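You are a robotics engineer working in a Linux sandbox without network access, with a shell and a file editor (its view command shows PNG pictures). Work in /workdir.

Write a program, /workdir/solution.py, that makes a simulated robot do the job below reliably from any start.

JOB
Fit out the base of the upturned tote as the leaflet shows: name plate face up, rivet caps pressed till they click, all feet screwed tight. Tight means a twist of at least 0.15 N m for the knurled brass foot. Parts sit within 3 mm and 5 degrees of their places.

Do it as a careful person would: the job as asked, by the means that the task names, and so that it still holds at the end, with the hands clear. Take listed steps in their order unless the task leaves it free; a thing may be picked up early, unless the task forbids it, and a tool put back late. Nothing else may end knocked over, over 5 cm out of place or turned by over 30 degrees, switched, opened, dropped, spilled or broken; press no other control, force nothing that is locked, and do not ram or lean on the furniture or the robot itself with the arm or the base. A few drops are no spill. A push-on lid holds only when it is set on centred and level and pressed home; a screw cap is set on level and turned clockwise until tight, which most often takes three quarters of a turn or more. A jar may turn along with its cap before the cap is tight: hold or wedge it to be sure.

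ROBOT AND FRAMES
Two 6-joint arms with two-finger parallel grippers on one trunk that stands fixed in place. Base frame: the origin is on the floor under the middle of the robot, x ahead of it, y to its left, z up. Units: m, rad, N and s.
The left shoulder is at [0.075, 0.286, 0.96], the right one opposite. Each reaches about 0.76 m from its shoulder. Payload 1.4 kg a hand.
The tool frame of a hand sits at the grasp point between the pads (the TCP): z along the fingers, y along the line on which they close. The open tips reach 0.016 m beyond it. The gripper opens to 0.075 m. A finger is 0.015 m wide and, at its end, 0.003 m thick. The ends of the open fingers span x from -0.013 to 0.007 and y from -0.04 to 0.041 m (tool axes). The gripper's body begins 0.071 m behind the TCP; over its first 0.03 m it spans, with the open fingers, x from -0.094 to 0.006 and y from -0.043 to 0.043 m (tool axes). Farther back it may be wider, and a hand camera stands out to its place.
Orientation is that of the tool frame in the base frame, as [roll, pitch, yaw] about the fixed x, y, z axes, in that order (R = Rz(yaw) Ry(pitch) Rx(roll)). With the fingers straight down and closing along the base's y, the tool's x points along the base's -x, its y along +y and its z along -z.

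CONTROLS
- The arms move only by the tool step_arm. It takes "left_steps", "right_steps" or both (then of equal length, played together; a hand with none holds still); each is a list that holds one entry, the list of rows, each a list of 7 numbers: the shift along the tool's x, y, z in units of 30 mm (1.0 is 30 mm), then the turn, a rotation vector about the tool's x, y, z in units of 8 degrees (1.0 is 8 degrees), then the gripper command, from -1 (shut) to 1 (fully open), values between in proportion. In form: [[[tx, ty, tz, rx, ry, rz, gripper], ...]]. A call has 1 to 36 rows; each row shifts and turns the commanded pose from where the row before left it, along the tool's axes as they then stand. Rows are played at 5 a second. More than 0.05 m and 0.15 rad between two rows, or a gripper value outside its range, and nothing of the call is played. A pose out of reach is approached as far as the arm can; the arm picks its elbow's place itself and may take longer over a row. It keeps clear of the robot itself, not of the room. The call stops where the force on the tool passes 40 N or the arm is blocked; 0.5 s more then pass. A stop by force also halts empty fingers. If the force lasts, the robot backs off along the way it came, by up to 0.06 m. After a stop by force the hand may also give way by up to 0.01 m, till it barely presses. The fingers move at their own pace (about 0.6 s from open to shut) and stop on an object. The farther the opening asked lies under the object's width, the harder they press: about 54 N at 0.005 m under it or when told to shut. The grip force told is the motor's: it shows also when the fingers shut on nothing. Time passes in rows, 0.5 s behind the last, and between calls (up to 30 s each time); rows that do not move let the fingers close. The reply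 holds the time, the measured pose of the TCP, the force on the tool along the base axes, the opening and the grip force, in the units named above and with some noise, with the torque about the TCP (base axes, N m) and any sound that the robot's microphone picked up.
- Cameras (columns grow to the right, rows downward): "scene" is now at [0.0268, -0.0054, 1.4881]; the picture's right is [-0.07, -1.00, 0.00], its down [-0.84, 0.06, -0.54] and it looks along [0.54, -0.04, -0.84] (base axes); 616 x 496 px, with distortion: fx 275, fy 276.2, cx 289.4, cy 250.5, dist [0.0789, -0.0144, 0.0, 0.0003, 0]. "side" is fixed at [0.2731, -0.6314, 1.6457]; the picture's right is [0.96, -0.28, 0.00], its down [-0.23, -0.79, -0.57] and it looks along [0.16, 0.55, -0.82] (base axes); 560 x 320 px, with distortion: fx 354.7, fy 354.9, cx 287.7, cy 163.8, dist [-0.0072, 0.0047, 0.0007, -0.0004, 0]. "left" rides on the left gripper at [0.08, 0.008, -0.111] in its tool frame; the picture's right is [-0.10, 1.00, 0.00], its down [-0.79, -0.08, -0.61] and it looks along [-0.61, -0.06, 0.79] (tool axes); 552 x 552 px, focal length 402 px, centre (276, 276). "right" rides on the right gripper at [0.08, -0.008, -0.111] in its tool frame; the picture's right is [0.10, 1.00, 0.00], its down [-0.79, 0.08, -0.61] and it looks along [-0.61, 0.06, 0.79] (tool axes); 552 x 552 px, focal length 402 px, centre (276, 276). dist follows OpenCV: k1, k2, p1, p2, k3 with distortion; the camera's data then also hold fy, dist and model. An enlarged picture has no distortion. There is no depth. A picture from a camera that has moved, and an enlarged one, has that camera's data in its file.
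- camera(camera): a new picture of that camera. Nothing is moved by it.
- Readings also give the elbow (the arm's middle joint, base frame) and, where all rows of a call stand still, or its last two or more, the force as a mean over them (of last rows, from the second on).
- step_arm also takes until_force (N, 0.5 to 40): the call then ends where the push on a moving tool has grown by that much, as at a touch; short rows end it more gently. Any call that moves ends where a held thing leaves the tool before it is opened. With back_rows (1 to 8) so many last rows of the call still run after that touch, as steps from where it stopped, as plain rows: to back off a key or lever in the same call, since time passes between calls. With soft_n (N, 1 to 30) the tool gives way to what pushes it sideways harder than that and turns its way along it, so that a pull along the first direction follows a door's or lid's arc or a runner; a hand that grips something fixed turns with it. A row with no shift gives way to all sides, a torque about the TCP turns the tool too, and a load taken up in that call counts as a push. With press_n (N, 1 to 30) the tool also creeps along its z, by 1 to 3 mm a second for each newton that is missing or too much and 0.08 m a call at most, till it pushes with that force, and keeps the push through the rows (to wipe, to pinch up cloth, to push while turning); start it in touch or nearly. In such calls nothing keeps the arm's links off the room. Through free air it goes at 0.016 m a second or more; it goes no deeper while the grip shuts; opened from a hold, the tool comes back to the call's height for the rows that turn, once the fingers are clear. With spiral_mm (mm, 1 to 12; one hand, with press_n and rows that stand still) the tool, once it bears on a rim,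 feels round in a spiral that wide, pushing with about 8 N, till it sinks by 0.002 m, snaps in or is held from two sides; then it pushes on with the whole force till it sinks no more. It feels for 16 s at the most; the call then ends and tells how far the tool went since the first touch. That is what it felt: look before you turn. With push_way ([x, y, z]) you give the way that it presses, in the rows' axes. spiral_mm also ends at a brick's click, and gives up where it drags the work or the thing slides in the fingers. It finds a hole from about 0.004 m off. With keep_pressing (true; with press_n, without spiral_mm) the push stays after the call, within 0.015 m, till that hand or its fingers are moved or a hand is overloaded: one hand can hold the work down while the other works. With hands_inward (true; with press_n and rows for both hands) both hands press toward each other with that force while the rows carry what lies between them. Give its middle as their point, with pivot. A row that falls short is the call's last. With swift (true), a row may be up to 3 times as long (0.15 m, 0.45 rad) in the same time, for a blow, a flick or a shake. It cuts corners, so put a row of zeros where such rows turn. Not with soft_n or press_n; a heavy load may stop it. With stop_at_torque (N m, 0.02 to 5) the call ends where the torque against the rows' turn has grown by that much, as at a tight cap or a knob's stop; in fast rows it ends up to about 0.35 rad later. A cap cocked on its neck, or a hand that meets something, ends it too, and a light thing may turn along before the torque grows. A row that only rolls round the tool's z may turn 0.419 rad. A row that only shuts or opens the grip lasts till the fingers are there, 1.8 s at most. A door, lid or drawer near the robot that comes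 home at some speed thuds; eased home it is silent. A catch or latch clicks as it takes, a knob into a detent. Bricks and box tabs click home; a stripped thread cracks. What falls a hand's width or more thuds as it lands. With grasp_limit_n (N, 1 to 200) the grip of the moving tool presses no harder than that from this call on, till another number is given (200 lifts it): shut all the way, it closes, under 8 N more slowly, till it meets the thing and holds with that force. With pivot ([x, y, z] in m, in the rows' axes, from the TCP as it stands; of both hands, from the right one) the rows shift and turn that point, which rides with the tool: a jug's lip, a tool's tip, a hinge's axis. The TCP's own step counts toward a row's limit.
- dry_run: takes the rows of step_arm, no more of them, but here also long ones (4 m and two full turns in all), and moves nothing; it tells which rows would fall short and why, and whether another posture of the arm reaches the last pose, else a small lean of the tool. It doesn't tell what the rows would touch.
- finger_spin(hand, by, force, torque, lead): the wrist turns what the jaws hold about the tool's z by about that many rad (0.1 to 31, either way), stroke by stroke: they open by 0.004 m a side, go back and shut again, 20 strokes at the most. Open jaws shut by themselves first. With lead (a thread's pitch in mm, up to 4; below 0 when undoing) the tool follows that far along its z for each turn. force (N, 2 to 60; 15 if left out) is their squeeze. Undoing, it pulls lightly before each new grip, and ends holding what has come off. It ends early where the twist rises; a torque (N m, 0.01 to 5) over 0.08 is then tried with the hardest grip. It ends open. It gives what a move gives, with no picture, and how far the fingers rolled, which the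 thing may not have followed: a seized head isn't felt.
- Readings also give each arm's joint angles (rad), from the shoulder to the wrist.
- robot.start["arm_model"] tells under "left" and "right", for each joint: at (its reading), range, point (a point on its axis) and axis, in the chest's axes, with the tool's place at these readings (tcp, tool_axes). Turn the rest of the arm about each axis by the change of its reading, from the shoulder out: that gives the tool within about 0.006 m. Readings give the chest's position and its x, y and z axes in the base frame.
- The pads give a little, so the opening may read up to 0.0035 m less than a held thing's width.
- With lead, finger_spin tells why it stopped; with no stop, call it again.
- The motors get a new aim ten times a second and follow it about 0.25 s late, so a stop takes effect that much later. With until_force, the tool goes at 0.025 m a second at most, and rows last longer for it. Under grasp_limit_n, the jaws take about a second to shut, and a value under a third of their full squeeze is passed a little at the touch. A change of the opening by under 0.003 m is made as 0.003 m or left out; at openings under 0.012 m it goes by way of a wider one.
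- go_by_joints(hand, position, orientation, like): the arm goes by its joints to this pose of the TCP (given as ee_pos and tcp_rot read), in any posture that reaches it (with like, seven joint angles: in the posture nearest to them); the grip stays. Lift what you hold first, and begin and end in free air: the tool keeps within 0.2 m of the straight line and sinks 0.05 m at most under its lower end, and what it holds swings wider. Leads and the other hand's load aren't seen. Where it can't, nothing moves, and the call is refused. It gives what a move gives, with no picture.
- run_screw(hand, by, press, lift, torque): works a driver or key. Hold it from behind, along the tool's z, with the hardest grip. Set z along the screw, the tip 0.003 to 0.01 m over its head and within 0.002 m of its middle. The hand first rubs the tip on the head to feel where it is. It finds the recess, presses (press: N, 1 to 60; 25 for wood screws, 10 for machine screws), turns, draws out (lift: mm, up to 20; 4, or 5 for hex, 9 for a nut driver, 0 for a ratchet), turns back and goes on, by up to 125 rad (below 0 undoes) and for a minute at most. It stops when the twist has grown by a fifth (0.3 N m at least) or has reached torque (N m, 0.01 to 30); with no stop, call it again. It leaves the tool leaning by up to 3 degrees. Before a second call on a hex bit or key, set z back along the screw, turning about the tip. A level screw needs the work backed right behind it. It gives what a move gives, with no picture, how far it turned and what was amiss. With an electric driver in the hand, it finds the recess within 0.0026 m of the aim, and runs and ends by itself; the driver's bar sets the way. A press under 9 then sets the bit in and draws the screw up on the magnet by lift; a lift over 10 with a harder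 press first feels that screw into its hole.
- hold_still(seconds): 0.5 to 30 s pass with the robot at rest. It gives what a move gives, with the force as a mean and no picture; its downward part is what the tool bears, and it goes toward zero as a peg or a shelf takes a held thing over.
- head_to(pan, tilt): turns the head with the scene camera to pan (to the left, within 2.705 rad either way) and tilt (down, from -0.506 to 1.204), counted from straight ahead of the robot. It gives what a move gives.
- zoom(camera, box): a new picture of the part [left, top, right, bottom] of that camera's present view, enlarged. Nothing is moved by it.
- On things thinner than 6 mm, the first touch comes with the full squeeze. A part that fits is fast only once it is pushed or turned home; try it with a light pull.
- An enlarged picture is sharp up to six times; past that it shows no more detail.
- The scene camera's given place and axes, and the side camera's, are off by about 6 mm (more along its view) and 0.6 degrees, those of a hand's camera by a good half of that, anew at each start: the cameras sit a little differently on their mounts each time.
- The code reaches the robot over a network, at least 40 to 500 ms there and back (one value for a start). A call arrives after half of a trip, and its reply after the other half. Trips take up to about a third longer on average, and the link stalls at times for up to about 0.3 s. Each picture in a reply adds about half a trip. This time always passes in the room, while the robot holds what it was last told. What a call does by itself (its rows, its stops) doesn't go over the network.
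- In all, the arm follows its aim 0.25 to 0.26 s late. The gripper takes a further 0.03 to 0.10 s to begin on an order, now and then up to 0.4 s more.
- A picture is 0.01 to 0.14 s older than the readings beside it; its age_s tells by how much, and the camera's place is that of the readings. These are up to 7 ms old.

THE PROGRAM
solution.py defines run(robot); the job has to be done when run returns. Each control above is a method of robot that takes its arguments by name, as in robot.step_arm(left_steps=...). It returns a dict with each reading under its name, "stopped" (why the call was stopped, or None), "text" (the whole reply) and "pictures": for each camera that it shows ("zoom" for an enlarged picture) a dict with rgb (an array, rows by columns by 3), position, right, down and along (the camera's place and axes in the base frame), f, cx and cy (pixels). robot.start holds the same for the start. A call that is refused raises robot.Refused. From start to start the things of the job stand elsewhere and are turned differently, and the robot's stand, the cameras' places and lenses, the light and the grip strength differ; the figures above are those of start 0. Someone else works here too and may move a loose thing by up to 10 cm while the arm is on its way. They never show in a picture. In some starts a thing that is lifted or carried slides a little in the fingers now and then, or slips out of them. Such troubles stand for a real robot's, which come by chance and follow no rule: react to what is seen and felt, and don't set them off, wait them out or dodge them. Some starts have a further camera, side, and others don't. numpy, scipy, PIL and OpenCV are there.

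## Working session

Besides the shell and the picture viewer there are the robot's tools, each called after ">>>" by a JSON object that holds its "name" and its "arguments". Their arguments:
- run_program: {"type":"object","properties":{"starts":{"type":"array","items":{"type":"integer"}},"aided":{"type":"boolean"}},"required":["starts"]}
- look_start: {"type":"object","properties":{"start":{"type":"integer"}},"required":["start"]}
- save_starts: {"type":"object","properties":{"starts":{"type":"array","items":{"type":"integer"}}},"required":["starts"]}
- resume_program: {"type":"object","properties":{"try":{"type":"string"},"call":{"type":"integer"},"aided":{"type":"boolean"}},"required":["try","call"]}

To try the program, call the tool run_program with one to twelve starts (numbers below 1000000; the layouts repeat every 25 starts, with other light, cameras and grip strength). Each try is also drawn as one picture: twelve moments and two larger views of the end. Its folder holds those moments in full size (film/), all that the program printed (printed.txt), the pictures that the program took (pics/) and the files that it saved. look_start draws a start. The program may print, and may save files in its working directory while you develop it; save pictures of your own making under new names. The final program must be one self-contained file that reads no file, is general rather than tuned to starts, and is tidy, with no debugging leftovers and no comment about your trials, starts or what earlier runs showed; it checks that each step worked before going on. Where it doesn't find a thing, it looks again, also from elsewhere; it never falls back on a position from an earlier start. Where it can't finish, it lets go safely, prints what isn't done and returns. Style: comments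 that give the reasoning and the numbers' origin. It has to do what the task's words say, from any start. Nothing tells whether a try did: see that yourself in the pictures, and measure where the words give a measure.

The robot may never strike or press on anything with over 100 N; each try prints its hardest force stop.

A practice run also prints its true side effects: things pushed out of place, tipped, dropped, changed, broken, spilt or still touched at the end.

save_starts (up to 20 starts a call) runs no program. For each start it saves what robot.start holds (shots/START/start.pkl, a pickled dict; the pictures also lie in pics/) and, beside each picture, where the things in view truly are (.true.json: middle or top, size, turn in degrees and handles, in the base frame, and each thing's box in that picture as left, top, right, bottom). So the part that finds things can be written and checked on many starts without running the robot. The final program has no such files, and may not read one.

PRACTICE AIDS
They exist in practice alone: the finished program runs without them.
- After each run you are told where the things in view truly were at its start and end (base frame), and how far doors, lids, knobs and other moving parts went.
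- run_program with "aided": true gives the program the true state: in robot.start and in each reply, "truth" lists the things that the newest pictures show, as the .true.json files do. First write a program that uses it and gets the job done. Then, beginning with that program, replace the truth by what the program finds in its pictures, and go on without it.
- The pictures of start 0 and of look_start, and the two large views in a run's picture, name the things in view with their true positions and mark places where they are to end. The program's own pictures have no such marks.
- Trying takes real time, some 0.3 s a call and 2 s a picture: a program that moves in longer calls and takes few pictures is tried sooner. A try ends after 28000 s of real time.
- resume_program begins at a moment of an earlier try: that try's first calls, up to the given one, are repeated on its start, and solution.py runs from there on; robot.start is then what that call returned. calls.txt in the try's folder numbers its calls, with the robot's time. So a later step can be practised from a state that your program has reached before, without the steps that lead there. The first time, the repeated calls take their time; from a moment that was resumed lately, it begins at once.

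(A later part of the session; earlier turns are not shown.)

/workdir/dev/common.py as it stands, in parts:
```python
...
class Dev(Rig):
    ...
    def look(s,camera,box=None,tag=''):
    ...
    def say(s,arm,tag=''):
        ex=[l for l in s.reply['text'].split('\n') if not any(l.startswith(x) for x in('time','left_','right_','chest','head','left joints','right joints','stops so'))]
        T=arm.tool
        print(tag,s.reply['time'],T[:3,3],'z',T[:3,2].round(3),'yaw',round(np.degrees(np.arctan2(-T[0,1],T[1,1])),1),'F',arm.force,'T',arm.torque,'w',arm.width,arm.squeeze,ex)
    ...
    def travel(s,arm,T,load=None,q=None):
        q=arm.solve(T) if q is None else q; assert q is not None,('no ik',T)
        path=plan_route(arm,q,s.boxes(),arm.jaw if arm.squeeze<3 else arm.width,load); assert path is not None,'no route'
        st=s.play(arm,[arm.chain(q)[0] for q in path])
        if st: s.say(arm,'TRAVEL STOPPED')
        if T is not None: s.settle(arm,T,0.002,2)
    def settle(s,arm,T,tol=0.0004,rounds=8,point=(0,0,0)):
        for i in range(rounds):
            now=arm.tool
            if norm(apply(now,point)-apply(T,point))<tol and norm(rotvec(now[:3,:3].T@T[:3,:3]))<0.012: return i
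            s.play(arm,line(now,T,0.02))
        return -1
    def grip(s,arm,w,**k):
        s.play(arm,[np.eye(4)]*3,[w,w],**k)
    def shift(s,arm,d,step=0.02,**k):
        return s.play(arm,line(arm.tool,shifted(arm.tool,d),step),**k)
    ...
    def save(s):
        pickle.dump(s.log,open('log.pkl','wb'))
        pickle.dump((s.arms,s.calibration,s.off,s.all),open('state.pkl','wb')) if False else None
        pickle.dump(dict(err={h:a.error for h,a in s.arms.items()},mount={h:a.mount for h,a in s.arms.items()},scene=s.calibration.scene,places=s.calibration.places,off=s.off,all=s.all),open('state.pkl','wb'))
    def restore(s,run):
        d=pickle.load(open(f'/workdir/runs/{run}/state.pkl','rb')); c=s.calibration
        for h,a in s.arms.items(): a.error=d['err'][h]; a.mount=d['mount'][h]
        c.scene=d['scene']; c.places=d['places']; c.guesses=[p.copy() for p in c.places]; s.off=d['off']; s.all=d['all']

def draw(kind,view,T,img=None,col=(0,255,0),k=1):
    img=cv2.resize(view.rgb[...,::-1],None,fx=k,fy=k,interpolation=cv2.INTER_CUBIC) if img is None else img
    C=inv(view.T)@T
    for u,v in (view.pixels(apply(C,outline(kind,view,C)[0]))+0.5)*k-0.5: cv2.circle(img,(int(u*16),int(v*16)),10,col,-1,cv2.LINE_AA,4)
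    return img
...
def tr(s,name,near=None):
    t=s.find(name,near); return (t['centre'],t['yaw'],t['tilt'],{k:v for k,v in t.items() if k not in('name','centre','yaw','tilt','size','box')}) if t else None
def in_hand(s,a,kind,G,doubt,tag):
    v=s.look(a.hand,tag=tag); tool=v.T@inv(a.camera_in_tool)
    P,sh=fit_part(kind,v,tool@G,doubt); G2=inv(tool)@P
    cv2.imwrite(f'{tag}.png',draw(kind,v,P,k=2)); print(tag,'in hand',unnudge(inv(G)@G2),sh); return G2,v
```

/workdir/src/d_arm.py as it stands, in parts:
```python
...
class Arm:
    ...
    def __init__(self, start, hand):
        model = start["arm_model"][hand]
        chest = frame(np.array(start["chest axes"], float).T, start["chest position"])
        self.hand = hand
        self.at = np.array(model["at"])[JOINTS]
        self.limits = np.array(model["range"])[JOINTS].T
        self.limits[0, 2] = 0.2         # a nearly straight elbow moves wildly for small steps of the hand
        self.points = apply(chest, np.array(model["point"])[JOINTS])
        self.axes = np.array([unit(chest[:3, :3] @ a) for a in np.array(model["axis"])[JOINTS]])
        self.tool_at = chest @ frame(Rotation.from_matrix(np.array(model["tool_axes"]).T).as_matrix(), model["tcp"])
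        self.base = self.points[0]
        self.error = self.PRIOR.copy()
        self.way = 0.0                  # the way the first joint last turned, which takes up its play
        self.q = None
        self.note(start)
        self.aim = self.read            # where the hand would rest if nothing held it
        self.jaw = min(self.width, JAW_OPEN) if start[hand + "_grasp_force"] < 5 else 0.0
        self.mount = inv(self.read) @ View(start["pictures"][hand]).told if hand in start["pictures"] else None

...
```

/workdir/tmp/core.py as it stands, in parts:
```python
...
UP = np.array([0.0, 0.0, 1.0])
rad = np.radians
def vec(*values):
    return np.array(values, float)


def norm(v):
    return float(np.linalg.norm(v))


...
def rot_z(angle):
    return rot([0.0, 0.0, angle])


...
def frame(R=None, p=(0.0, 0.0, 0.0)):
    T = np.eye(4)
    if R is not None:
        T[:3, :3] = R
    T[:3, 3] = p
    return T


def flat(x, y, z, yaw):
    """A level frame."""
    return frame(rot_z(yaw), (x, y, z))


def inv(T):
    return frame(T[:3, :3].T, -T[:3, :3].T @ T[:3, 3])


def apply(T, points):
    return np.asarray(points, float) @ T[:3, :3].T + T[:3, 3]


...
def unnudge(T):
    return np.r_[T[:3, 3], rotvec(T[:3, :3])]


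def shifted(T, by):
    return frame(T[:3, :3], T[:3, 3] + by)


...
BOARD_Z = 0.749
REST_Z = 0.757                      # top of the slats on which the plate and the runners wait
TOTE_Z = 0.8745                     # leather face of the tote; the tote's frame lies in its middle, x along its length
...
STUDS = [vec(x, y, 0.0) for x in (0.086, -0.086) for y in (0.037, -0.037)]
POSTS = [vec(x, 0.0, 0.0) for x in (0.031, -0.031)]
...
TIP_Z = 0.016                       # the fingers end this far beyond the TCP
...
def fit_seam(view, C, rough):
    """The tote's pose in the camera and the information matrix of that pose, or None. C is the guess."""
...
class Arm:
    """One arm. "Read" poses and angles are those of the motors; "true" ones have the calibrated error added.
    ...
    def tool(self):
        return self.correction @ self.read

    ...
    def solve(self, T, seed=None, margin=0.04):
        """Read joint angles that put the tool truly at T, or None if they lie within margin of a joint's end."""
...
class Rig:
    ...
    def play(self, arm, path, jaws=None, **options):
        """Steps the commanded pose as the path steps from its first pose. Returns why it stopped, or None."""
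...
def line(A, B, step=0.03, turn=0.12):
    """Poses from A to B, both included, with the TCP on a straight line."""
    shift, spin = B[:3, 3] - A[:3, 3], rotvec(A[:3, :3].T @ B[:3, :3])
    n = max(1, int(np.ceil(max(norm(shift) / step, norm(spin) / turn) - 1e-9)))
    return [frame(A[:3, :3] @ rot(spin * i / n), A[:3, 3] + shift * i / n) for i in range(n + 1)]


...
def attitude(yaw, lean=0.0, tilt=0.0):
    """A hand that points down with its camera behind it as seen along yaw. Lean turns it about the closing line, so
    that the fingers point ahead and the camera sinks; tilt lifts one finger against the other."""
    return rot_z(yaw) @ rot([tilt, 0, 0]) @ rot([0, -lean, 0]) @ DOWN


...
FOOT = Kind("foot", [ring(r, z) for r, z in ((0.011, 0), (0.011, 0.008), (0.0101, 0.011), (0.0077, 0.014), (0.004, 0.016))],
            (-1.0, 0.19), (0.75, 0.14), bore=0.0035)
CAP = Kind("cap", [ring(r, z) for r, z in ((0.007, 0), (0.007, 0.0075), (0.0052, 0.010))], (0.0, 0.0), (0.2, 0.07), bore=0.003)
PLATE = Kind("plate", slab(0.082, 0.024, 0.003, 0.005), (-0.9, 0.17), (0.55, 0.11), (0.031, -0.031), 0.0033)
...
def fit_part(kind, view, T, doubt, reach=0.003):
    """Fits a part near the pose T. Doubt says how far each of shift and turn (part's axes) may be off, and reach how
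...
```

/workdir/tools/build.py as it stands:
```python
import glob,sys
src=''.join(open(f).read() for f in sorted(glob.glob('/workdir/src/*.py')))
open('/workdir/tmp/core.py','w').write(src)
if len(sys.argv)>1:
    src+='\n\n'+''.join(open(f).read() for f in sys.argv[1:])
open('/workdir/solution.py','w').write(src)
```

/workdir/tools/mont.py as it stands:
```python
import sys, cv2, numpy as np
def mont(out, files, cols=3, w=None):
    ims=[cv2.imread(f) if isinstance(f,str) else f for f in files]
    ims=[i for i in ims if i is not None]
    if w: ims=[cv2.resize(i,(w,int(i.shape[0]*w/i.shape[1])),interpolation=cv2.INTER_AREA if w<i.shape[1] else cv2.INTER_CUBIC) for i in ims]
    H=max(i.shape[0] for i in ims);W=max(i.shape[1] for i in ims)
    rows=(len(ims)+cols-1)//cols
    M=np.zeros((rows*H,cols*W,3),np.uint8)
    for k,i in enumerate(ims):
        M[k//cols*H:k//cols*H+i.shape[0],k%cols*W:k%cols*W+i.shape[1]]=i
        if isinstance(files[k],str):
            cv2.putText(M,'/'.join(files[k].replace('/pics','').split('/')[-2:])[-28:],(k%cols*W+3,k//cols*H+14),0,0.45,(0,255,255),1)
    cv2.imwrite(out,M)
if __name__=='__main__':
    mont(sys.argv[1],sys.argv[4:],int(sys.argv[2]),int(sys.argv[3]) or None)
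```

>>> {"name": "resume_program", "arguments": {"try": "runs/013_start5", "call": 224, "aided": true}}

```text
start 5: the program ran to its end; ended at 377 s after 24 calls; force stops 0; side effects: ft bag is still touched; picture: runs/014_start5/film.png
truly, at the start (base frame, m): upturned tote bag middle [0.404, -0.175, 0.818], turned 178.0 degrees; leather runner middle [0.407, 0.172, 0.759], turned -91.0 degrees; leather runner middle [0.473, 0.171, 0.759], turned -91.0 degrees; brass name plate middle [0.458, -0.329, 0.758], turned -91.0 degrees; rivet cap middle [0.314, -0.414, 0.754], turned -35.0 degrees; rivet cap middle [0.464, -0.429, 0.754], turned 8.0 degrees; knurled brass foot middle [0.304, 0.047, 0.757], turned 173.0 degrees; knurled brass foot middle [0.553, 0.015, 0.752], turned 167.0 degrees; knurled brass foot middle [0.24, -0.13, 0.757], turned 177.0 degrees; knurled brass foot middle [0.27, -0.287, 0.757], turned -133.0 degrees; tote job board middle [0.389, -0.082, 0.748], turned -91.0 degrees
truly, at the end (base frame, m): upturned tote bag middle [0.404, -0.175, 0.818], turned 178.0 degrees; leather runner middle [0.407, 0.172, 0.759], turned -91.0 degrees; leather runner middle [0.473, 0.171, 0.759], turned -91.0 degrees; brass name plate middle [0.458, -0.329, 0.758], turned -91.0 degrees; rivet cap middle [0.314, -0.414, 0.754], turned -35.0 degrees; rivet cap middle [0.464, -0.429, 0.754], turned 8.0 degrees; knurled brass foot middle [0.304, 0.047, 0.757], turned 173.0 degrees; knurled brass foot middle [0.553, 0.015, 0.752], turned 167.0 degrees; knurled brass foot middle [0.24, -0.13, 0.757], turned 177.0 degrees; knurled brass foot middle [0.318, -0.209, 0.891], turned 155.0 degrees; tote job board middle [0.389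, -0.082, 0.748], turned -91.0 degrees
2277  0.8908] z [-0.022 -0.011 -1.   ] yaw -109.9 F [ 0.19 -0.15  0.68] T [-0.01  0.    0.  ] w 0.0 19.5 ['fingers rolled: 0.0', 'strokes: 0', 'stopped: the jaws are shut, and hold nothing']
([0.318, -0.209, 0.891], 155.0, 0, {'foot_top_z': [0.883, 0.899]})
spin 361.4 [ 0.3288 -0.2277  0.8908] z [-0.022 -0.011 -1.   ] yaw -109.9 F [0.27 0.11 0.58] T [-0.03  0.01  0.01] w 0.0 19.8 ['fingers rolled: 0.0', 'strokes: 0', 'stopped: the jaws are shut, and hold nothing']
([0.318, -0.209, 0.891], 155.0, 0, {'foot_top_z': [0.883, 0.899]})
spin 363.6 [ 0.3288 -0.2277  0.8908] z [-0.022 -0.011 -1.   ] yaw -109.9 F [ 0.28 -0.2   0.74] T [-0.05  0.03  0.01] w 0.0 19.0 ['fingers rolled: 0.0', 'strokes: 0', 'stopped: the jaws are shut, and hold nothing']
([0.318, -0.209, 0.891], 155.0, 0, {'foot_top_z': [0.883, 0.899]})
spin 365.8 [ 0.3288 -0.2277  0.8908] z [-0.022 -0.011 -1.   ] yaw -109.9 F [ 0.35 -0.09  0.7 ] T [-0.04  0.    0.01] w 0.0 19.8 ['fingers rolled: 0.0', 'strokes: 0', 'stopped: the jaws are shut, and hold nothing']
([0.318, -0.209, 0.891], 155.0, 0, {'foot_top_z': [0.883, 0.899]})
spin 368.0 [ 0.3288 -0.2277  0.8908] z [-0.022 -0.011 -1.   ] yaw -109.9 F [ 0.15 -0.14  0.69] T [0.01 0.   0.01] w 0.0 18.9 ['fingers rolled: 0.0', 'strokes: 0', 'stopped: the jaws are shut, and hold nothing']
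([0.318, -0.209, 0.891], 155.0, 0, {'foot_top_z': [0.883, 0.899]})
spin 370.2 [ 0.3288 -0.2277  0.8908] z [-0.022 -0.011 -1.   ] yaw -109.9 F [ 0.13 -0.39  0.85] T [-0.03  0.   -0.02] w 0.0 19.3 ['fingers rolled: 0.0', 'strokes: 0', 'stopped: the jaws are shut, and hold nothing']
([0.318, -0.209, 0.891], 155.0, 0, {'foot_top_z': [0.883, 0.899]})
spin 372.4 [ 0.3288 -0.2277  0.8908] z [-0.022 -0.011 -1.   ] yaw -109.9 F [ 0.04 -0.41  0.73] T [-0.08 -0.01 -0.01] w 0.0 19.1 ['fingers rolled: 0.0', 'strokes: 0', 'stopped: the jaws are shut, and hold nothing']
([0.318, -0.209, 0.891], 155.0, 0, {'foot_top_z': [0.883, 0.899]})
spin 374.6 [ 0.3288 -0.2276  0.8908] z [-0.022 -0.011 -1.   ] yaw -109.9 F [ 0.22 -0.12  0.73] T [-0.03  0.02 -0.01] w 0.0 19.2 ['fingers rolled: 0.0', 'strokes: 0', 'stopped: the jaws are shut, and hold nothing']
([0.318, -0.209, 0.891], 155.0, 0, {'foot_top_z': [0.883, 0.899]})
spin 376.8 [ 0.3288 -0.2276  0.8908] z [-0.022 -0.011 -1.   ] yaw -109.9 F [ 0.12 -0.18  0.8 ] T [-0.02  0.03  0.03] w 0.0 18.6 ['fingers rolled: 0.0', 'strokes: 0', 'stopped: the jaws are shut, and hold nothing']
([0.318, -0.209, 0.891], 155.0, 0, {'foot_top_z': [0.883, 0.899]})
```

```bash
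cd /workdir; head -12 runs/014_start5/printed.txt | cut -c1-420; python3 tools/mont.py tmp/a.png 4 380 runs/013_start5/h21.png $(ls runs/014_start5/pics/*.png | head -3)
```

```text
start 256.6 [ 0.3325 -0.2113  0.9013] z [ 0.013  0.001 -1.   ] yaw 18.3 F [1.91 0.76 3.56] T [ 0.02  0.01 -0.04] w 0.0203 17.8 []
spin 315.7 [ 0.3319 -0.2141  0.8926] z [-0.007  0.001 -1.   ] yaw -107.7 F [0.35 0.73 0.08] T [ 0.01  0.   -0.02] w 0.0748 0.1 ['fingers rolled: 1.78', 'strokes: 4']
([0.318, -0.209, 0.891], 137.0, 0, {'foot_top_z': [0.883, 0.899]})
spin 354.8 [ 0.3289 -0.2277  0.8909] z [-0.022 -0.011 -1.   ] yaw -109.9 F [ 0.08 -0.25  0.6 ] T [-0.03 -0.02  0.02] w 0.0 19.9 ['fingers rolled: 0.035', 'strokes: 2', 'stopped: the grip shut on nothing']
([0.318, -0.209, 0.891], 155.0, 0, {'foot_top_z': [0.883, 0.899]})
spin 357.0 [ 0.3288 -0.2277  0.8909] z [-0.022 -0.011 -1.   ] yaw -109.9 F [ 0.31 -0.31  0.75] T [-0.04  0.   -0.02] w 0.0 19.3 ['fingers rolled: 0.0', 'strokes: 0', 'stopped: the jaws are shut, and hold nothing']
([0.318, -0.209, 0.891], 155.0, 0, {'foot_top_z': [0.883, 0.899]})
spin 359.2 [ 0.3288 -0.2277  0.8908] z [-0.022 -0.011 -1.   ] yaw -109.9 F [ 0.19 -0.15  0.68] T [-0.01  0.    0.  ] w 0.0 19.5 ['fingers rolled: 0.0', 'strokes: 0', 'stopped: the jaws are shut, and hold nothing']
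([0.318, -0.209, 0.891], 155.0, 0, {'foot_top_z': [0.883, 0.899]})
spin 361.4 [ 0.3288 -0.2277  0.8908] z [-0.022 -0.011 -1.   ] yaw -109.9 F [0.27 0.11 0.58] T [-0.03  0.01  0.01] w 0.0 19.8 ['fingers rolled: 0.0', 'strokes: 0', 'stopped: the jaws are shut, and hold nothing']
([0.318, -0.209, 0.891], 155.0, 0, {'foot_top_z': [0.883, 0.899]})
spin 363.6 [ 0.3288 -0.2277  0.8908] z [-0.022 -0.011 -1.   ] yaw -109.9 F [ 0.28 -0.2   0.74] T [-0.05  0.03  0.01] w 0.0 19.0 ['fingers rolled: 0.0', 'strokes: 0', 'stopped: the jaws are shut, and hold nothing']
```

View /workdir/tmp/a.png

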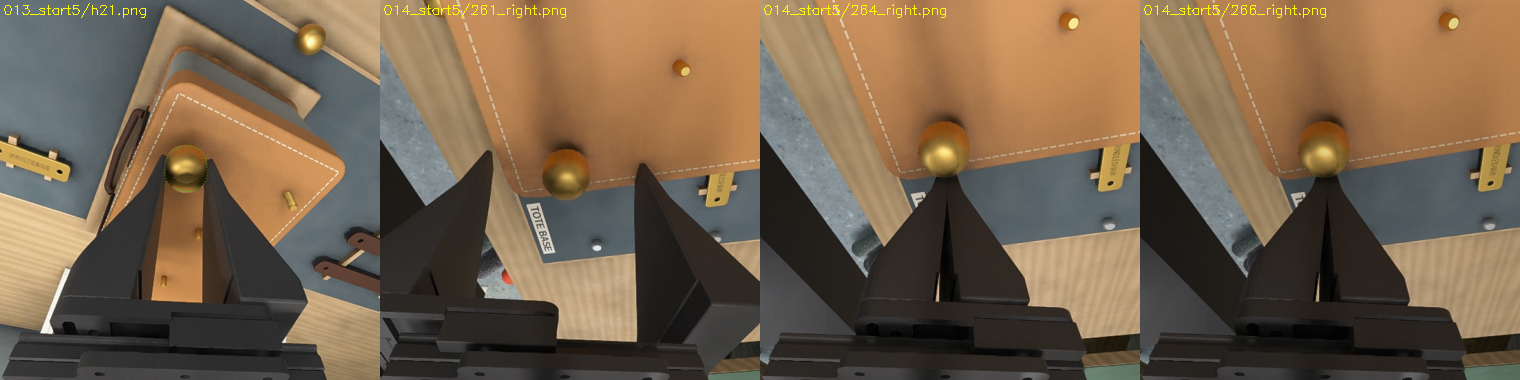

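```bash
cd /workdir; cat > dev/t3.py <<'E'
def about(T,p,ang,dz=0):
    return frame(p=p+vec(0,0,dz))@frame(rot_z(ang))@frame(p=-p)@T
def run(robot):
    s=Dev(robot); a=s.arms['right']; a.jaw=0.0
    s.restore('012_start5')
    try:
        T=s.calibration.tote; stud=min((apply(T,p) for p in STUDS),key=lambda p:norm(p-a.base)); az=np.arctan2(*(stud-a.base)[1::-1])
        s.grip(a,0.031); h=0.0085; H=vec(0,0,0.0175)
        def pose(yaw): R=attitude(yaw); return frame(R,stud+(0,0,h)-R@H)
        for k in range(10):
            now=np.arctan2(-a.tool[0,1],a.tool[1,1]); goal=az+rad(90)
            s.play(a,[a.tool]+[pose(y) for y in np.linspace(now,goal,int(abs(goal-now)/0.14)+2)[1:]])
            s.settle(a,pose(goal),0.001,4)
            v=s.look('right'); P,sh=fit_part(FOOT,v,flat(*stud[:2],TOTE_Z+h,0),vec(.0003,.0003,.003,0.0,0.0,0)); h=P[2,3]-TOTE_Z; print('h',h,sh,tr(s,'foot',stud))
            s.grip(a,0,grasp_limit_n=25); s.say(a,'grip')
            for i in range(3):
                s.play(a,[about(a.tool,stud,-t,-t*0.001/6.28-0.001*(i==0)*(t>0)) for t in np.linspace(0,rad(60),9)]); s.say(a,'  turn')
            s.grip(a,0.031)
    finally: s.save()
E
python3 tools/build.py dev/common.py dev/t3.py
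```

```text
(no output)
```

>>> {"name": "resume_program", "arguments": {"try": "runs/013_start5", "call": 224, "aided": true}}

```text
start 5: the program ran to its end; ended at 420 s after 95 calls; force stops 0; side effects: none; picture: runs/015_start5/film.png
truly, at the start (base frame, m): upturned tote bag middle [0.404, -0.175, 0.818], turned 178.0 degrees; leather runner middle [0.407, 0.172, 0.759], turned -91.0 degrees; leather runner middle [0.473, 0.171, 0.759], turned -91.0 degrees; brass name plate middle [0.458, -0.329, 0.758], turned -91.0 degrees; rivet cap middle [0.314, -0.414, 0.754], turned -35.0 degrees; rivet cap middle [0.464, -0.429, 0.754], turned 8.0 degrees; knurled brass foot middle [0.304, 0.047, 0.757], turned 173.0 degrees; knurled brass foot middle [0.553, 0.015, 0.752], turned 167.0 degrees; knurled brass foot middle [0.24, -0.13, 0.757], turned 177.0 degrees; knurled brass foot middle [0.27, -0.287, 0.757], turned -133.0 degrees; tote job board middle [0.389, -0.082, 0.748], turned -91.0 degrees
truly, at the end (base frame, m): upturned tote bag middle [0.404, -0.175, 0.818], turned 178.0 degrees; leather runner middle [0.407, 0.172, 0.759], turned -91.0 degrees; leather runner middle [0.473, 0.171, 0.759], turned -91.0 degrees; brass name plate middle [0.457, -0.329, 0.758], turned -91.0 degrees; rivet cap middle [0.314, -0.415, 0.754], turned -35.0 degrees; knurled brass foot middle [0.304, 0.047, 0.757], turned 173.0 degrees; knurled brass foot middle [0.553, 0.015, 0.752], turned 167.0 degrees; knurled brass foot middle [0.24, -0.13, 0.757], turned 177.0 degrees; knurled brass foot middle [0.318, -0.209, 0.887], turned -123.0 degrees; tote job board middle [0.389, -0.082, 0.748], turned -91.0 degrees
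16190882 0.8541666666666666 ([0.318, -0.209, 0.888], -105.0, 0, {'foot_top_z': [0.88, 0.896]})
grip 364.1 [ 0.3329 -0.2103  0.9001] z [ 0.006  0.004 -1.   ] yaw 108.7 F [-0.53 -0.44 -0.09] T [ 0.03  0.08 -0.01] w 0.0203 24.8 []
  turn 366.3 [ 0.3329 -0.2105  0.8995] z [ 0.014 -0.011 -1.   ] yaw 49.6 F [0.2 1.5 2.4] T [-0.02  0.08  0.05] w 0.0203 25.1 []
  turn 368.4 [ 0.3332 -0.2117  0.8992] z [ 0.001 -0.011 -1.   ] yaw -10.9 F [3.3 1.6 1. ] T [-0.06  0.07  0.09] w 0.0203 24.2 []
  turn 370.6 [ 0.3328 -0.2125  0.8991] z [-0.014 -0.011 -1.   ] yaw -70.5 F [-0.9  0.7  0. ] T [ 0.1  -0.14  0.08] w 0.0203 24.6 []
h 0.006126582610782472 0.7916666666666666 ([0.318, -0.209, 0.887], 75.0, 0, {'foot_top_z': [0.879, 0.895]})
grip 379.3 [ 0.3327 -0.2089  0.8987] z [ 0.004  0.004 -1.   ] yaw 108.6 F [ 0.85 -0.36 -0.09] T [0.02 0.11 0.  ] w 0.0203 24.8 []
  turn 381.5 [ 0.3331 -0.2097  0.898 ] z [ 0.016 -0.005 -1.   ] yaw 49.6 F [-1.2 -1.9  0.3] T [0.   0.17 0.12] w 0.0203 24.0 []
  turn 383.6 [ 0.3338 -0.2114  0.8978] z [-0.008 -0.019 -1.   ] yaw -10.4 F [-1.1 -0.7 -0.7] T [ 0.19 -0.07  0.08] w 0.0203 24.1 []
  turn 385.8 [ 0.3333 -0.2128  0.8979] z [-0.014 -0.003 -1.   ] yaw -70.0 F [ 5.   0.4 -1.1] T [0.09 0.14 0.19] w 0.0203 24.3 []
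h 0.005029479341916221 0.7916666666666666 ([0.318, -0.209, 0.887], -104.0, 0, {'foot_top_z': [0.879, 0.895]})
grip 395.4 [ 0.3331 -0.2103  0.8981] z [ 0.003 -0.001 -1.   ] yaw 108.5 F [-1.07 -0.77 -0.34] T [0.04 0.02 0.02] w 0.0203 25.5 []
  turn 397.6 [ 0.3332 -0.2105  0.8973] z [ 0.006 -0.009 -1.   ] yaw 51.2 F [1.  1.8 1.1] T [0.07 0.04 0.31] w 0.0206 22.3 []
  turn 399.8 [ 0.333  -0.2117  0.8967] z [-0.003 -0.003 -1.   ] yaw -10.6 F [3.1 1.4 1. ] T [ 0.03 -0.03  0.09] w 0.0206 22.6 []
  turn 402.0 [ 0.3347 -0.217   0.8972] z [ 0.001 -0.026 -1.   ] yaw -69.9 F [ 1.8 -0.8  0.2] T [ 0.1  -0.09  0.02] w 0.0209 23.5 []
h 0.0044375261269324895 0.7291666666666666 ([0.318, -0.209, 0.887], -123.0, 0, {'foot_top_z': [0.879, 0.895]})
grip 412.4 [ 0.3332 -0.2103  0.8972] z [ 0.006 -0.005 -1.   ] yaw 108.1 F [-1.04 -0.47 -0.1 ] T [0.01 0.   0.06] w 0.0209 22.5 []
  turn 414.8 [ 0.3338 -0.2106  0.8965] z [ 0.004 -0.001 -1.   ] yaw 50.1 F [0.5 2.  1.8] T [-0.14  0.04  0.24] w 0.0206 25.1 []
  turn 417.0 [ 0.3342 -0.2126  0.8962] z [-0.002 -0.003 -1.   ] yaw -11.4 F [4.9 1.4 2.1] T [ 0.02 -0.05  0.06] w 0.0203 24.5 []
  turn 419.2 [ 0.3347 -0.2183  0.8968] z [ 0.014 -0.02  -1.   ] yaw -71.1 F [-1.4 -1.3  0.7] T [ 0.06 -0.04  0.05] w 0.0203 24.0 []
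```

```bash
cd /workdir; head -36 $(ls -d runs/*|tail -1)/printed.txt | cut -c1-220
```

```text
h 0.008902580350150457 0.9166666666666666 ([0.318, -0.209, 0.891], -123.0, 0, {'foot_top_z': [0.883, 0.899]})
grip 264.8 [ 0.3331 -0.2108  0.9008] z [ 0.011 -0.001 -1.   ] yaw 108.2 F [0.49 0.21 0.06] T [0.02 0.03 0.01] w 0.0209 21.1 []
  turn 267.0 [ 0.3318 -0.2121  0.9001] z [ 0.01  -0.004 -1.   ] yaw 48.7 F [0.2 1.2 0.5] T [0.03 0.13 0.08] w 0.0209 22.1 []
  turn 269.2 [ 0.3315 -0.2113  0.8994] z [-0.005 -0.018 -1.   ] yaw -11.3 F [2.4 0.1 1.3] T [ 0.23 -0.02  0.05] w 0.0212 21.7 []
  turn 271.4 [ 0.3324 -0.2109  0.8997] z [-0.015 -0.007 -1.   ] yaw -71.3 F [ 4.9  1.7 -0.1] T [0.08 0.08 0.04] w 0.0212 21.8 []
h 0.00849908605928218 0.875 ([0.318, -0.209, 0.89], 59.0, 0, {'foot_top_z': [0.882, 0.898]})
grip 280.1 [ 0.3327 -0.2091  0.9017] z [ 0.008  0.005 -1.   ] yaw 109.1 F [1.73 1.01 0.1 ] T [ 0.01  0.04 -0.02] w 0.0209 22.3 []
  turn 282.3 [ 0.3331 -0.2098  0.9011] z [ 0.018 -0.004 -1.   ] yaw 49.9 F [-1.4 -1.2  0.1] T [0.13 0.17 0.05] w 0.0209 22.2 []
  turn 284.5 [ 0.3341 -0.2114  0.9008] z [-0.005 -0.018 -1.   ] yaw -10.3 F [1.  0.2 0.7] T [ 0.23 -0.03  0.05] w 0.0209 22.4 []
  turn 286.7 [ 0.3328 -0.213   0.9011] z [-0.017 -0.009 -1.   ] yaw -70.5 F [3.9 2.6 0.3] T [-0.04 -0.06  0.1 ] w 0.0209 22.3 []
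h 0.007839934200467247 0.7916666666666666 ([0.318, -0.209, 0.89], -119.0, 0, {'foot_top_z': [0.882, 0.898]})
grip 296.9 [ 0.333 -0.21   0.901] z [ 0.001 -0.    -1.   ] yaw 108.2 F [-0.9  -0.09  0.01] T [ 0.06 -0.09  0.05] w 0.0209 21.7 []
  turn 299.3 [ 0.333  -0.2104  0.9003] z [ 0.007 -0.003 -1.   ] yaw 48.8 F [-1.   0.4  0.5] T [-0.12  0.01  0.04] w 0.0209 21.6 []
  turn 301.4 [ 0.3334 -0.2119  0.8999] z [-0.002 -0.004 -1.   ] yaw -11.4 F [-2.   0.3  0.2] T [-0.01 -0.07  0.08] w 0.0209 21.8 []
  turn 303.6 [ 0.3327 -0.2123  0.9   ] z [-0.007 -0.003 -1.   ] yaw -71.1 F [ 3.1  0.8 -0.2] T [ 0.11 -0.13  0.04] w 0.0209 21.2 []
h 0.007361367165653054 0.8541666666666666 ([0.318, -0.209, 0.889], 64.0, 0, {'foot_top_z': [0.881, 0.897]})
grip 314.7 [ 0.3329 -0.2095  0.9005] z [ 0.003  0.005 -1.   ] yaw 108.2 F [-0.33  0.13  0.58] T [ 0.03  0.08 -0.01] w 0.0209 21.7 []
  turn 316.9 [ 0.333  -0.2111  0.8998] z [ 0.008  0.001 -1.   ] yaw 49.0 F [-0.4  2.1  1.1] T [0.02 0.06 0.06] w 0.0206 21.0 []
  turn 319.6 [ 0.3334 -0.2119  0.8996] z [ 0.005 -0.005 -1.   ] yaw -11.0 F [1.6 1.7 1.3] T [ 0.01 -0.01  0.03] w 0.0206 24.8 []
  turn 321.8 [ 0.3328 -0.2125  0.8995] z [ 0.003 -0.011 -1.   ] yaw -71.0 F [3.2 3.1 0.7] T [-0.06 -0.01  0.05] w 0.0203 24.3 []
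h 0.007103203534124414 0.6666666666666666 ([0.318, -0.209, 0.889], -109.0, 0, {'foot_top_z': [0.881, 0.897]})
grip 332.7 [ 0.3333 -0.2102  0.8997] z [ 0.005  0.004 -1.   ] yaw 108.3 F [-1.12  0.1  -0.12] T [ 0.01 -0.04  0.  ] w 0.0203 24.0 []
  turn 334.9 [ 0.333  -0.2112  0.899 ] z [ 0.019  0.001 -1.   ] yaw 48.8 F [-1.7 -0.3 -0.3] T [0.05 0.18 0.08] w 0.0203 24.0 []
  turn 337.1 [ 0.3328 -0.2123  0.8985] z [ 0.001 -0.015 -1.   ] yaw -11.6 F [-3.8  0.   0.3] T [ 0.12 -0.11  0.03] w 0.0203 24.0 []
  turn 339.3 [ 0.3328 -0.2126  0.899 ] z [-0.006 -0.008 -1.   ] yaw -70.9 F [5.9 3.3 0.5] T [-0.1   0.12  0.08] w 0.0203 23.5 []
h 0.007356550372643267 0.8541666666666666 ([0.318, -0.209, 0.888], 73.0, 0, {'foot_top_z': [0.88, 0.896]})
grip 348.1 [ 0.3327 -0.2103  0.8996] z [ 0.001 -0.    -1.   ] yaw 108.5 F [ 0.   -0.25  0.05] T [ 0.05 -0.01 -0.04] w 0.0203 24.6 []
  turn 350.3 [ 0.3324 -0.2106  0.8989] z [ 0.008 -0.004 -1.   ] yaw 49.6 F [-0.1 -1.7  0.8] T [ 0.08 -0.01  0.01] w 0.0203 24.4 []
  turn 352.5 [ 0.3325 -0.211   0.8987] z [-0.005 -0.012 -1.   ] yaw -10.2 F [-2.4 -1.9  1.4] T [ 0.25 -0.04  0.08] w 0.0203 24.8 []
  turn 354.7 [ 0.3328 -0.2114  0.8986] z [-0.01  -0.002 -1.   ] yaw -70.3 F [4.3 0.2 0.8] T [ 0.12 -0.09  0.05] w 0.0203 24.6 []
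h 0.005783498716190882 0.8541666666666666 ([0.318, -0.209, 0.888], -105.0, 0, {'foot_top_z': [0.88, 0.896]})
grip 364.1 [ 0.3329 -0.2103  0.9001] z [ 0.006  0.004 -1.   ] yaw 108.7 F [-0.53 -0.44 -0.09] T [ 0.03  0.08 -0.01] w 0.0203 24.8 []
  turn 366.3 [ 0.3329 -0.2105  0.8995] z [ 0.014 -0.011 -1.   ] yaw 49.6 F [0.2 1.5 2.4] T [-0.02  0.08  0.05] w 0.0203 25.1 []
  turn 368.4 [ 0.3332 -0.2117  0.8992] z [ 0.001 -0.011 -1.   ] yaw -10.9 F [3.3 1.6 1. ] T [-0.06  0.07  0.09] w 0.0203 24.2 []
  turn 370.6 [ 0.3328 -0.2125  0.8991] z [-0.014 -0.011 -1.   ] yaw -70.5 F [-0.9  0.7  0. ] T [ 0.1  -0.14  0.08] w 0.0203 24.6 []
h 0.006126582610782472 0.7916666666666666 ([0.318, -0.209, 0.887], 75.0, 0, {'foot_top_z': [0.879, 0.895]})
```

```bash
cd /workdir; python3 tools/build.py dev/common.py; cp solution.py tmp/core.py; cat > tmp/ws2.py <<'E'
import sys,pickle; sys.path.insert(0,'/workdir/tmp')
from core import *
a=Arm(pickle.load(open('shots/5/start.pkl','rb')),'right'); a.error[:]=0
print('swing range (deg) at foot bottom height +4.5..+8.5mm; hover 0.035')
for r in (0.2,0.25,0.3,0.35,0.4,0.44,0.48,0.52,0.56,0.6,0.64,0.67):
    out=''
    for lean in (0,10,20,25,30,35,40,45):
        ok=[]
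        for yaw in range(-120,121,10):
            R=attitude(rad(yaw),rad(lean)); good=True
            for h in (0.010,):
                p=a.base*(1,1,0)+(r,0,TOTE_Z+h)-R@vec(0.005,0,0.016)
                good&=a.solve(frame(R,p),margin=0.06) is not None
            ok.append(good)
        y=np.arange(-120,121,10)[ok]
        s='' if not len(y) else (f'{y.min()}..{y.max()}' if len(y)==(y.max()-y.min())//10+1 else f'{y[y>0].min()}-{y.max()}x2')
        out+=f'{lean}:{s:12s}'
    print(r,out)
E
python3 tmp/ws2.py
```

```text
swing range (deg) at foot bottom height +4.5..+8.5mm; hover 0.035
0.2 0:-120..120   10:-110..110   20:-100..100   25:-100..100   30:-90..90     35:-90..90     40:-80..80     45:-80..80     
0.25 0:-120..120   10:-110..110   20:-100..100   25:-100..100   30:-100..100   35:-90..90     40:-90..90     45:-80..80     
0.3 0:-120..120   10:-110..110   20:-110..110   25:-100..100   30:-100..100   35:-90..90     40:-90..90     45:-90..90     
0.35 0:-120..120   10:-110..110   20:-110..110   25:-100..100   30:-100..100   35:-100..100   40:-90..90     45:-90..90     
0.4 0:-120..120   10:-110..110   20:-110..110   25:-100..100   30:-100..100   35:-100..100   40:-90..90     45:-90..90     
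0.44 0:-120..120   10:-110..110   20:-110..110   25:-100..100   30:-90..90     35:-90..90     40:-90..90     45:-90..90     
0.48 0:90-110x2    10:-100..100   20:-90..90     25:-90..90     30:-80..80     35:-80..80     40:-80..80     45:-80..80     
0.52 0:            10:            20:-60..60     25:-70..70     30:-70..70     35:-70..70     40:-70..70     45:-70..70     
0.56 0:            10:            20:            25:-20..20     30:-40..40     35:-50..50     40:-60..60     45:-60..60     
0.6 0:            10:            20:            25:            30:            35:-30..30     40:-40..40     45:-50..50     
0.64 0:            10:            20:            25:            30:            35:            40:0..0        45:-30..30     
0.67 0:            10:            20:            25:            30:            35:            40:            45:            
```

```bash
cd /workdir; sed -i 's/self.limits\[0, 2\] = 0.2         # a nearly straight elbow moves wildly for small steps of the hand/self.limits[0, 2] = 0.45        # the elbow is straight at 0.24, and near there it moves wildly for small steps/' src/d_arm.py
cat >> dev/common.py <<'E'
def hold(lean,back=0,offset=0,low=0.002,tilt=0):
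    """tool in the part's frame; the lowest fingertip corner `low` over the underside"""
    R=attitude(np.pi*back,lean,tilt); corner=vec(0.007 if lean>0 else -0.006,0,TIP_Z)
    x=np.interp(abs(lean),(0,rad(15),rad(35)),(0,0.5,0.75))*corner[0]
    p=vec(offset,0,0)-R@vec(x,0,TIP_Z); p[2]=low-(R@corner)[2]
    return frame(R,p)
def servo(s,a,kind,H,target,tol=0.0006,rounds=6):
    pts=[vec(0,0,0)] if kind.round else kind.holes
    for i in range(rounds):
        e=apply(a.tool@H,pts)-apply(target,pts)
        if np.linalg.norm(e[:,:2],axis=1).max()<tol and np.abs(e[:,2]).max()<0.0012: break
        s.play(a,line(a.tool,target@inv(H),0.02))
    e=apply(a.tool@H,pts)-apply(target,pts); print('servo',i,(e*1000).round(1).tolist())
def tote_from(s,v):
    T=s.calibration.tote; r=fit_seam(v,inv(v.T)@T,False)
    if r is None: print('no seam'); return T
    T2=v.T@r[0]; print('seam',(unnudge(inv(T)@T2)*1000).round(1),r[2]); return T2
def pick(s,a,kind,T,G,tag):
    """G: tool in part frame"""
    s.grip(a,2*kind.half[1]+0.014)
    up=frame(attitude(np.arctan2(-(T@G)[0,1],(T@G)[1,1])),T[:3,3]+(0,0,0.06))
    if a.solve(up) is not None:
        s.travel(a,up); v=s.look(a.hand,tag=tag)
        T,sh=fit_part(kind,v,T,vec(.01,.01,0.003,0,0,0.05*(not kind.round)),0.008); print('seen',T[:3,3],sh)
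    s.travel(a,shifted(T@G,(0,0,0.025))); v=s.look(a.hand,tag=tag)
    T,sh=fit_part(kind,v,T,vec(.002,.002,0.002,0,0,0.01*(not kind.round)),0.004); print('seen',T[:3,3],sh); cv2.imwrite(tag+'_pre.png',draw(kind,v,T,k=2))
    s.settle(a,shifted(T@G,(0,0,0.008)),0.001,3); s.settle(a,T@G,0.0008,5); s.say(a,'at')
    s.grip(a,0,grasp_limit_n=22); s.say(a,'grip'); H=inv(a.tool)@T
    s.shift(a,(0,0,0.04))
    return in_hand(s,a,kind,H,vec(.001,.002,.001,0.03,0.02,0.03*(not kind.round)),tag+'_in')[0]
E
cat > dev/t4.py <<'E'
def run(robot):
    s=Dev(robot); a=s.arms['right']; a.jaw=0.031
    s.restore('012_start5')
    try:
        s.shift(a,(0,0,0.04))
        T=s.off@flat(0.458,-0.329,REST_Z,rad(-91)); H=pick(s,a,PLATE,T,hold(0,1,0,-0.002),'plate')
        seat=lambda T,h:T@flat(0,0,h,0) if (T[0,0]*H[0,0]<0) else T@flat(0,0,h,np.pi)
        T=s.calibration.tote; s.travel(a,seat(T,0.03)@inv(H))
        for k,h in enumerate((0.014,0.0105)):
            H,v=in_hand(s,a,PLATE,H,vec(.001,.001,.001,0.02,0.02,0.02),f'pl{k}'); T=tote_from(s,v); servo(s,a,PLATE,H,seat(T,h))
        s.shift(a,(0,0,-0.010),0.002,until_force=4); s.say(a,'touch'); print('rel',unnudge(inv(seat(T,0))@a.tool@H))
        H,v=in_hand(s,a,PLATE,H,vec(.001,.001,.001,0.02,0.02,0.02),'pl3'); print(tr(s,'plate'))
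        s.grip(a,0.036); s.shift(a,(0,0,0.04)); v=s.look('right'); print(tr(s,'plate'))
        P,sh=fit_part(PLATE,v,seat(tote_from(s,v),0),vec(.002,.002,.002,0.03,0.03,0.03)); print(unnudge(inv(seat(T,0))@P),sh)
        for n,(xy,post,lean) in enumerate([((0.314,-0.414),POSTS[0],0),((0.464,-0.429),POSTS[1],rad(30))]):
            T=s.off@flat(*xy,BOARD_Z,0); T[:3,:3]=rot_z(np.arctan2(*(T[:3,3]-a.base)[1::-1]))
            H=pick(s,a,CAP,T,hold(lean,0,0,0.002),f'cap{n}')
            seat=lambda T,h:flat(*apply(T,post+(0,0,h)),0.3)
            T=s.calibration.tote; s.travel(a,seat(T,0.03)@inv(H))
            for k,h in enumerate((0.014,0.0105)):
                H,v=in_hand(s,a,CAP,H,vec(.001,.001,.001,0.02,0.02,0),f'c{n}{k}'); T=tote_from(s,v); servo(s,a,CAP,H,seat(T,h))
            s.shift(a,(0,0,-0.010),0.002,until_force=4); s.say(a,'touch'); print('rel',unnudge(inv(seat(T,0))@a.tool@H))
            H,v=in_hand(s,a,CAP,H,vec(.001,.001,.001,0.02,0.02,0),f'c{n}3'); print(tr(s,'cap',apply(T,post)))
            for f in (6,12,18,25):
                s.play(a,[np.eye(4)]*5,press_n=f,push_way=[float(x) for x in a.tool[:3,:3].T@-UP]); s.say(a,'press'); print('rel',unnudge(inv(seat(T,0))@a.tool@H))
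                H,v=in_hand(s,a,CAP,H,vec(.001,.001,.001,0.02,0.02,0),f'c{n}p{f}'); print(tr(s,'cap',apply(T,post)))
                if 'click' in s.reply['text']: break
            s.shift(a,(0,0,0.003)); s.grip(a,0.024); s.shift(a,(0,0,0.04)); s.look('right'); print(tr(s,'cap',apply(T,post)))
    finally: s.save()
E
python3 tools/build.py dev/common.py dev/t4.py; tail -1 runs/015_start5/calls.txt
```

```text
319 420.4 s step_arm
```

>>> {"name": "resume_program", "arguments": {"try": "runs/015_start5", "call": 319, "aided": true}}

```text
start 5: the program ran to its end; ended at 558 s after 131 calls; force stops 5, the hardest at 72 N; side effects: none; picture: runs/016_start5/film.png
truly, at the start (base frame, m): upturned tote bag middle [0.404, -0.175, 0.818], turned 178.0 degrees; leather runner middle [0.407, 0.172, 0.759], turned -91.0 degrees; leather runner middle [0.473, 0.171, 0.759], turned -91.0 degrees; brass name plate middle [0.458, -0.329, 0.758], turned -91.0 degrees; rivet cap middle [0.314, -0.414, 0.754], turned -35.0 degrees; rivet cap middle [0.464, -0.429, 0.754], turned 8.0 degrees; knurled brass foot middle [0.304, 0.047, 0.757], turned 173.0 degrees; knurled brass foot middle [0.553, 0.015, 0.752], turned 167.0 degrees; knurled brass foot middle [0.24, -0.13, 0.757], turned 177.0 degrees; knurled brass foot middle [0.27, -0.287, 0.757], turned -133.0 degrees; tote job board middle [0.389, -0.082, 0.748], turned -91.0 degrees
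truly, at the end (base frame, m): upturned tote bag middle [0.405, -0.175, 0.818], turned 178.0 degrees; leather runner middle [0.407, 0.172, 0.759], turned -91.0 degrees; leather runner middle [0.473, 0.171, 0.759], turned -91.0 degrees; brass name plate middle [0.458, -0.329, 0.758], turned -91.0 degrees; rivet cap middle [0.381, -0.169, 0.881], turned -72.0 degrees; rivet cap middle [0.468, -0.43, 0.754], turned 10.0 degrees; knurled brass foot middle [0.304, 0.047, 0.757], turned 173.0 degrees; knurled brass foot middle [0.553, 0.015, 0.752], turned 166.0 degrees; knurled brass foot middle [0.241, -0.13, 0.757], turned 177.0 degrees; knurled brass foot middle [0.318, -0.209, 0.887], turned -123.0 degrees; tote job board middle [0.389, -0.082, 0.748], turned -91.0 degrees; tote leaflet middle [0.747, -0.055, 0.873], turned -90.0 degrees
, -0.171, 0.881], 68.0, 89, {'foot_top_z': [0.874, 0.888]})
([0.381, -0.169, 0.881], -72.0, 90, {'foot_top_z': [0.872, 0.889]})
seen [ 0.471  -0.4355  0.7536] 0.6458333333333334
seen [ 0.4685 -0.435   0.7526] 0.6666666666666666
at 531.6 [ 0.4651 -0.4339  0.7712] z [ 0.474 -0.152 -0.867] yaw -17.6 F [ 1.3 -0.4  0.6] T [ 0.06  0.05 -0.02] w 0.0281 0.0 []
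grip 533.8 [ 0.4656 -0.4337  0.773 ] z [ 0.481 -0.152 -0.864] yaw -17.6 F [ 0.45 -0.27 -0.1 ] T [ 0.04  0.01 -0.01] w 0.0 23.9 []
cap1_in in hand [ 0. -0.  0. -0.  0. -0.] 0.0
c10 in hand [-0.  0. -0. -0. -0. -0.] 0.0
seam [ 1.2  0.9 -1.   3.4  0.  -3.1] [ True  True False  True]
servo 4 [[-0.0, -0.6, -0.7]]
c11 in hand [ 0.  0.  0.  0.  0. -0.] 0.0
seam [ 0.7  1.1 -0.6  1.8  0.  -3.7] [ True  True False  True]
servo 4 [[-0.1, 0.3, -0.8]]
touch 549.4 [ 0.448  -0.1805  0.9005] z [ 0.484  0.15  -0.862] yaw 17.1 F [-1.3  0.  -0.2] T [ 0.02 -0.09  0.02] w 0.0 23.2 ["stopped in row 5 (right hand): the force on the tool changed by as much as was asked; the commanded pose now lies on the row's line, as far along as the tool got"]
rel [ 0.0012  0.      0.0062  0.0004 -0.0034 -0.001 ]
c13 in hand [ 0.  0.  0. -0. -0. -0.] 0.0
([0.381, -0.169, 0.881], -72.0, 90, {'foot_top_z': [0.872, 0.889]})
press 550.9 [ 0.4487 -0.1806  0.8998] z [ 0.489  0.151 -0.859] yaw 17.1 F [0.93 0.77 5.4 ] T [-0.03  0.08  0.  ] w 0.0 23.1 []
rel [ 0.0019 -0.0003  0.0056  0.0004 -0.0094 -0.001 ]
c1p6 in hand [-0. -0.  0.  0.  0. -0.] 0.0
([0.381, -0.169, 0.881], -72.0, 90, {'foot_top_z': [0.872, 0.889]})
press 552.5 [ 0.4484 -0.1801  0.8995] z [ 0.497  0.153 -0.854] yaw 17.1 F [-1.19 -0.22 10.79] T [-0.02  0.06 -0.03] w 0.0 23.0 []
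rel [ 0.002   0.0002  0.0053  0.0003 -0.0183 -0.0012]
c1p12 in hand [ 0.  0. -0. -0.  0.  0.] 0.0
([0.381, -0.169, 0.881], -72.0, 90, {'foot_top_z': [0.872, 0.889]})
press 554.0 [ 0.4484 -0.1802  0.8989] z [ 0.508  0.157 -0.847] yaw 17.1 F [-4.05 -0.7  15.39] T [ 0.   -0.02 -0.04] w 0.0 22.2 []
rel [ 0.0022  0.0001  0.0048  0.0002 -0.0321 -0.0012]
c1p18 in hand [ 0. -0.  0. -0.  0. -0.] 0.0
([0.381, -0.169, 0.881], -72.0, 90, {'foot_top_z': [0.872, 0.889]})
press 555.5 [ 0.4482 -0.1803  0.8985] z [ 0.519  0.16  -0.84 ] yaw 17.1 F [-8.32 -2.66 21.1 ] T [ 0.    0.05 -0.01] w 0.0 23.5 []
rel [ 0.0024  0.0002  0.0044  0.0001 -0.0459 -0.0012]
c1p25 in hand [-0. -0. -0. -0.  0. -0.] 0.0
([0.381, -0.169, 0.881], -72.0, 90, {'foot_top_z': [0.872, 0.889]})
([0.381, -0.169, 0.881], -72.0, 90, {'foot_top_z': [0.872, 0.889]})
```

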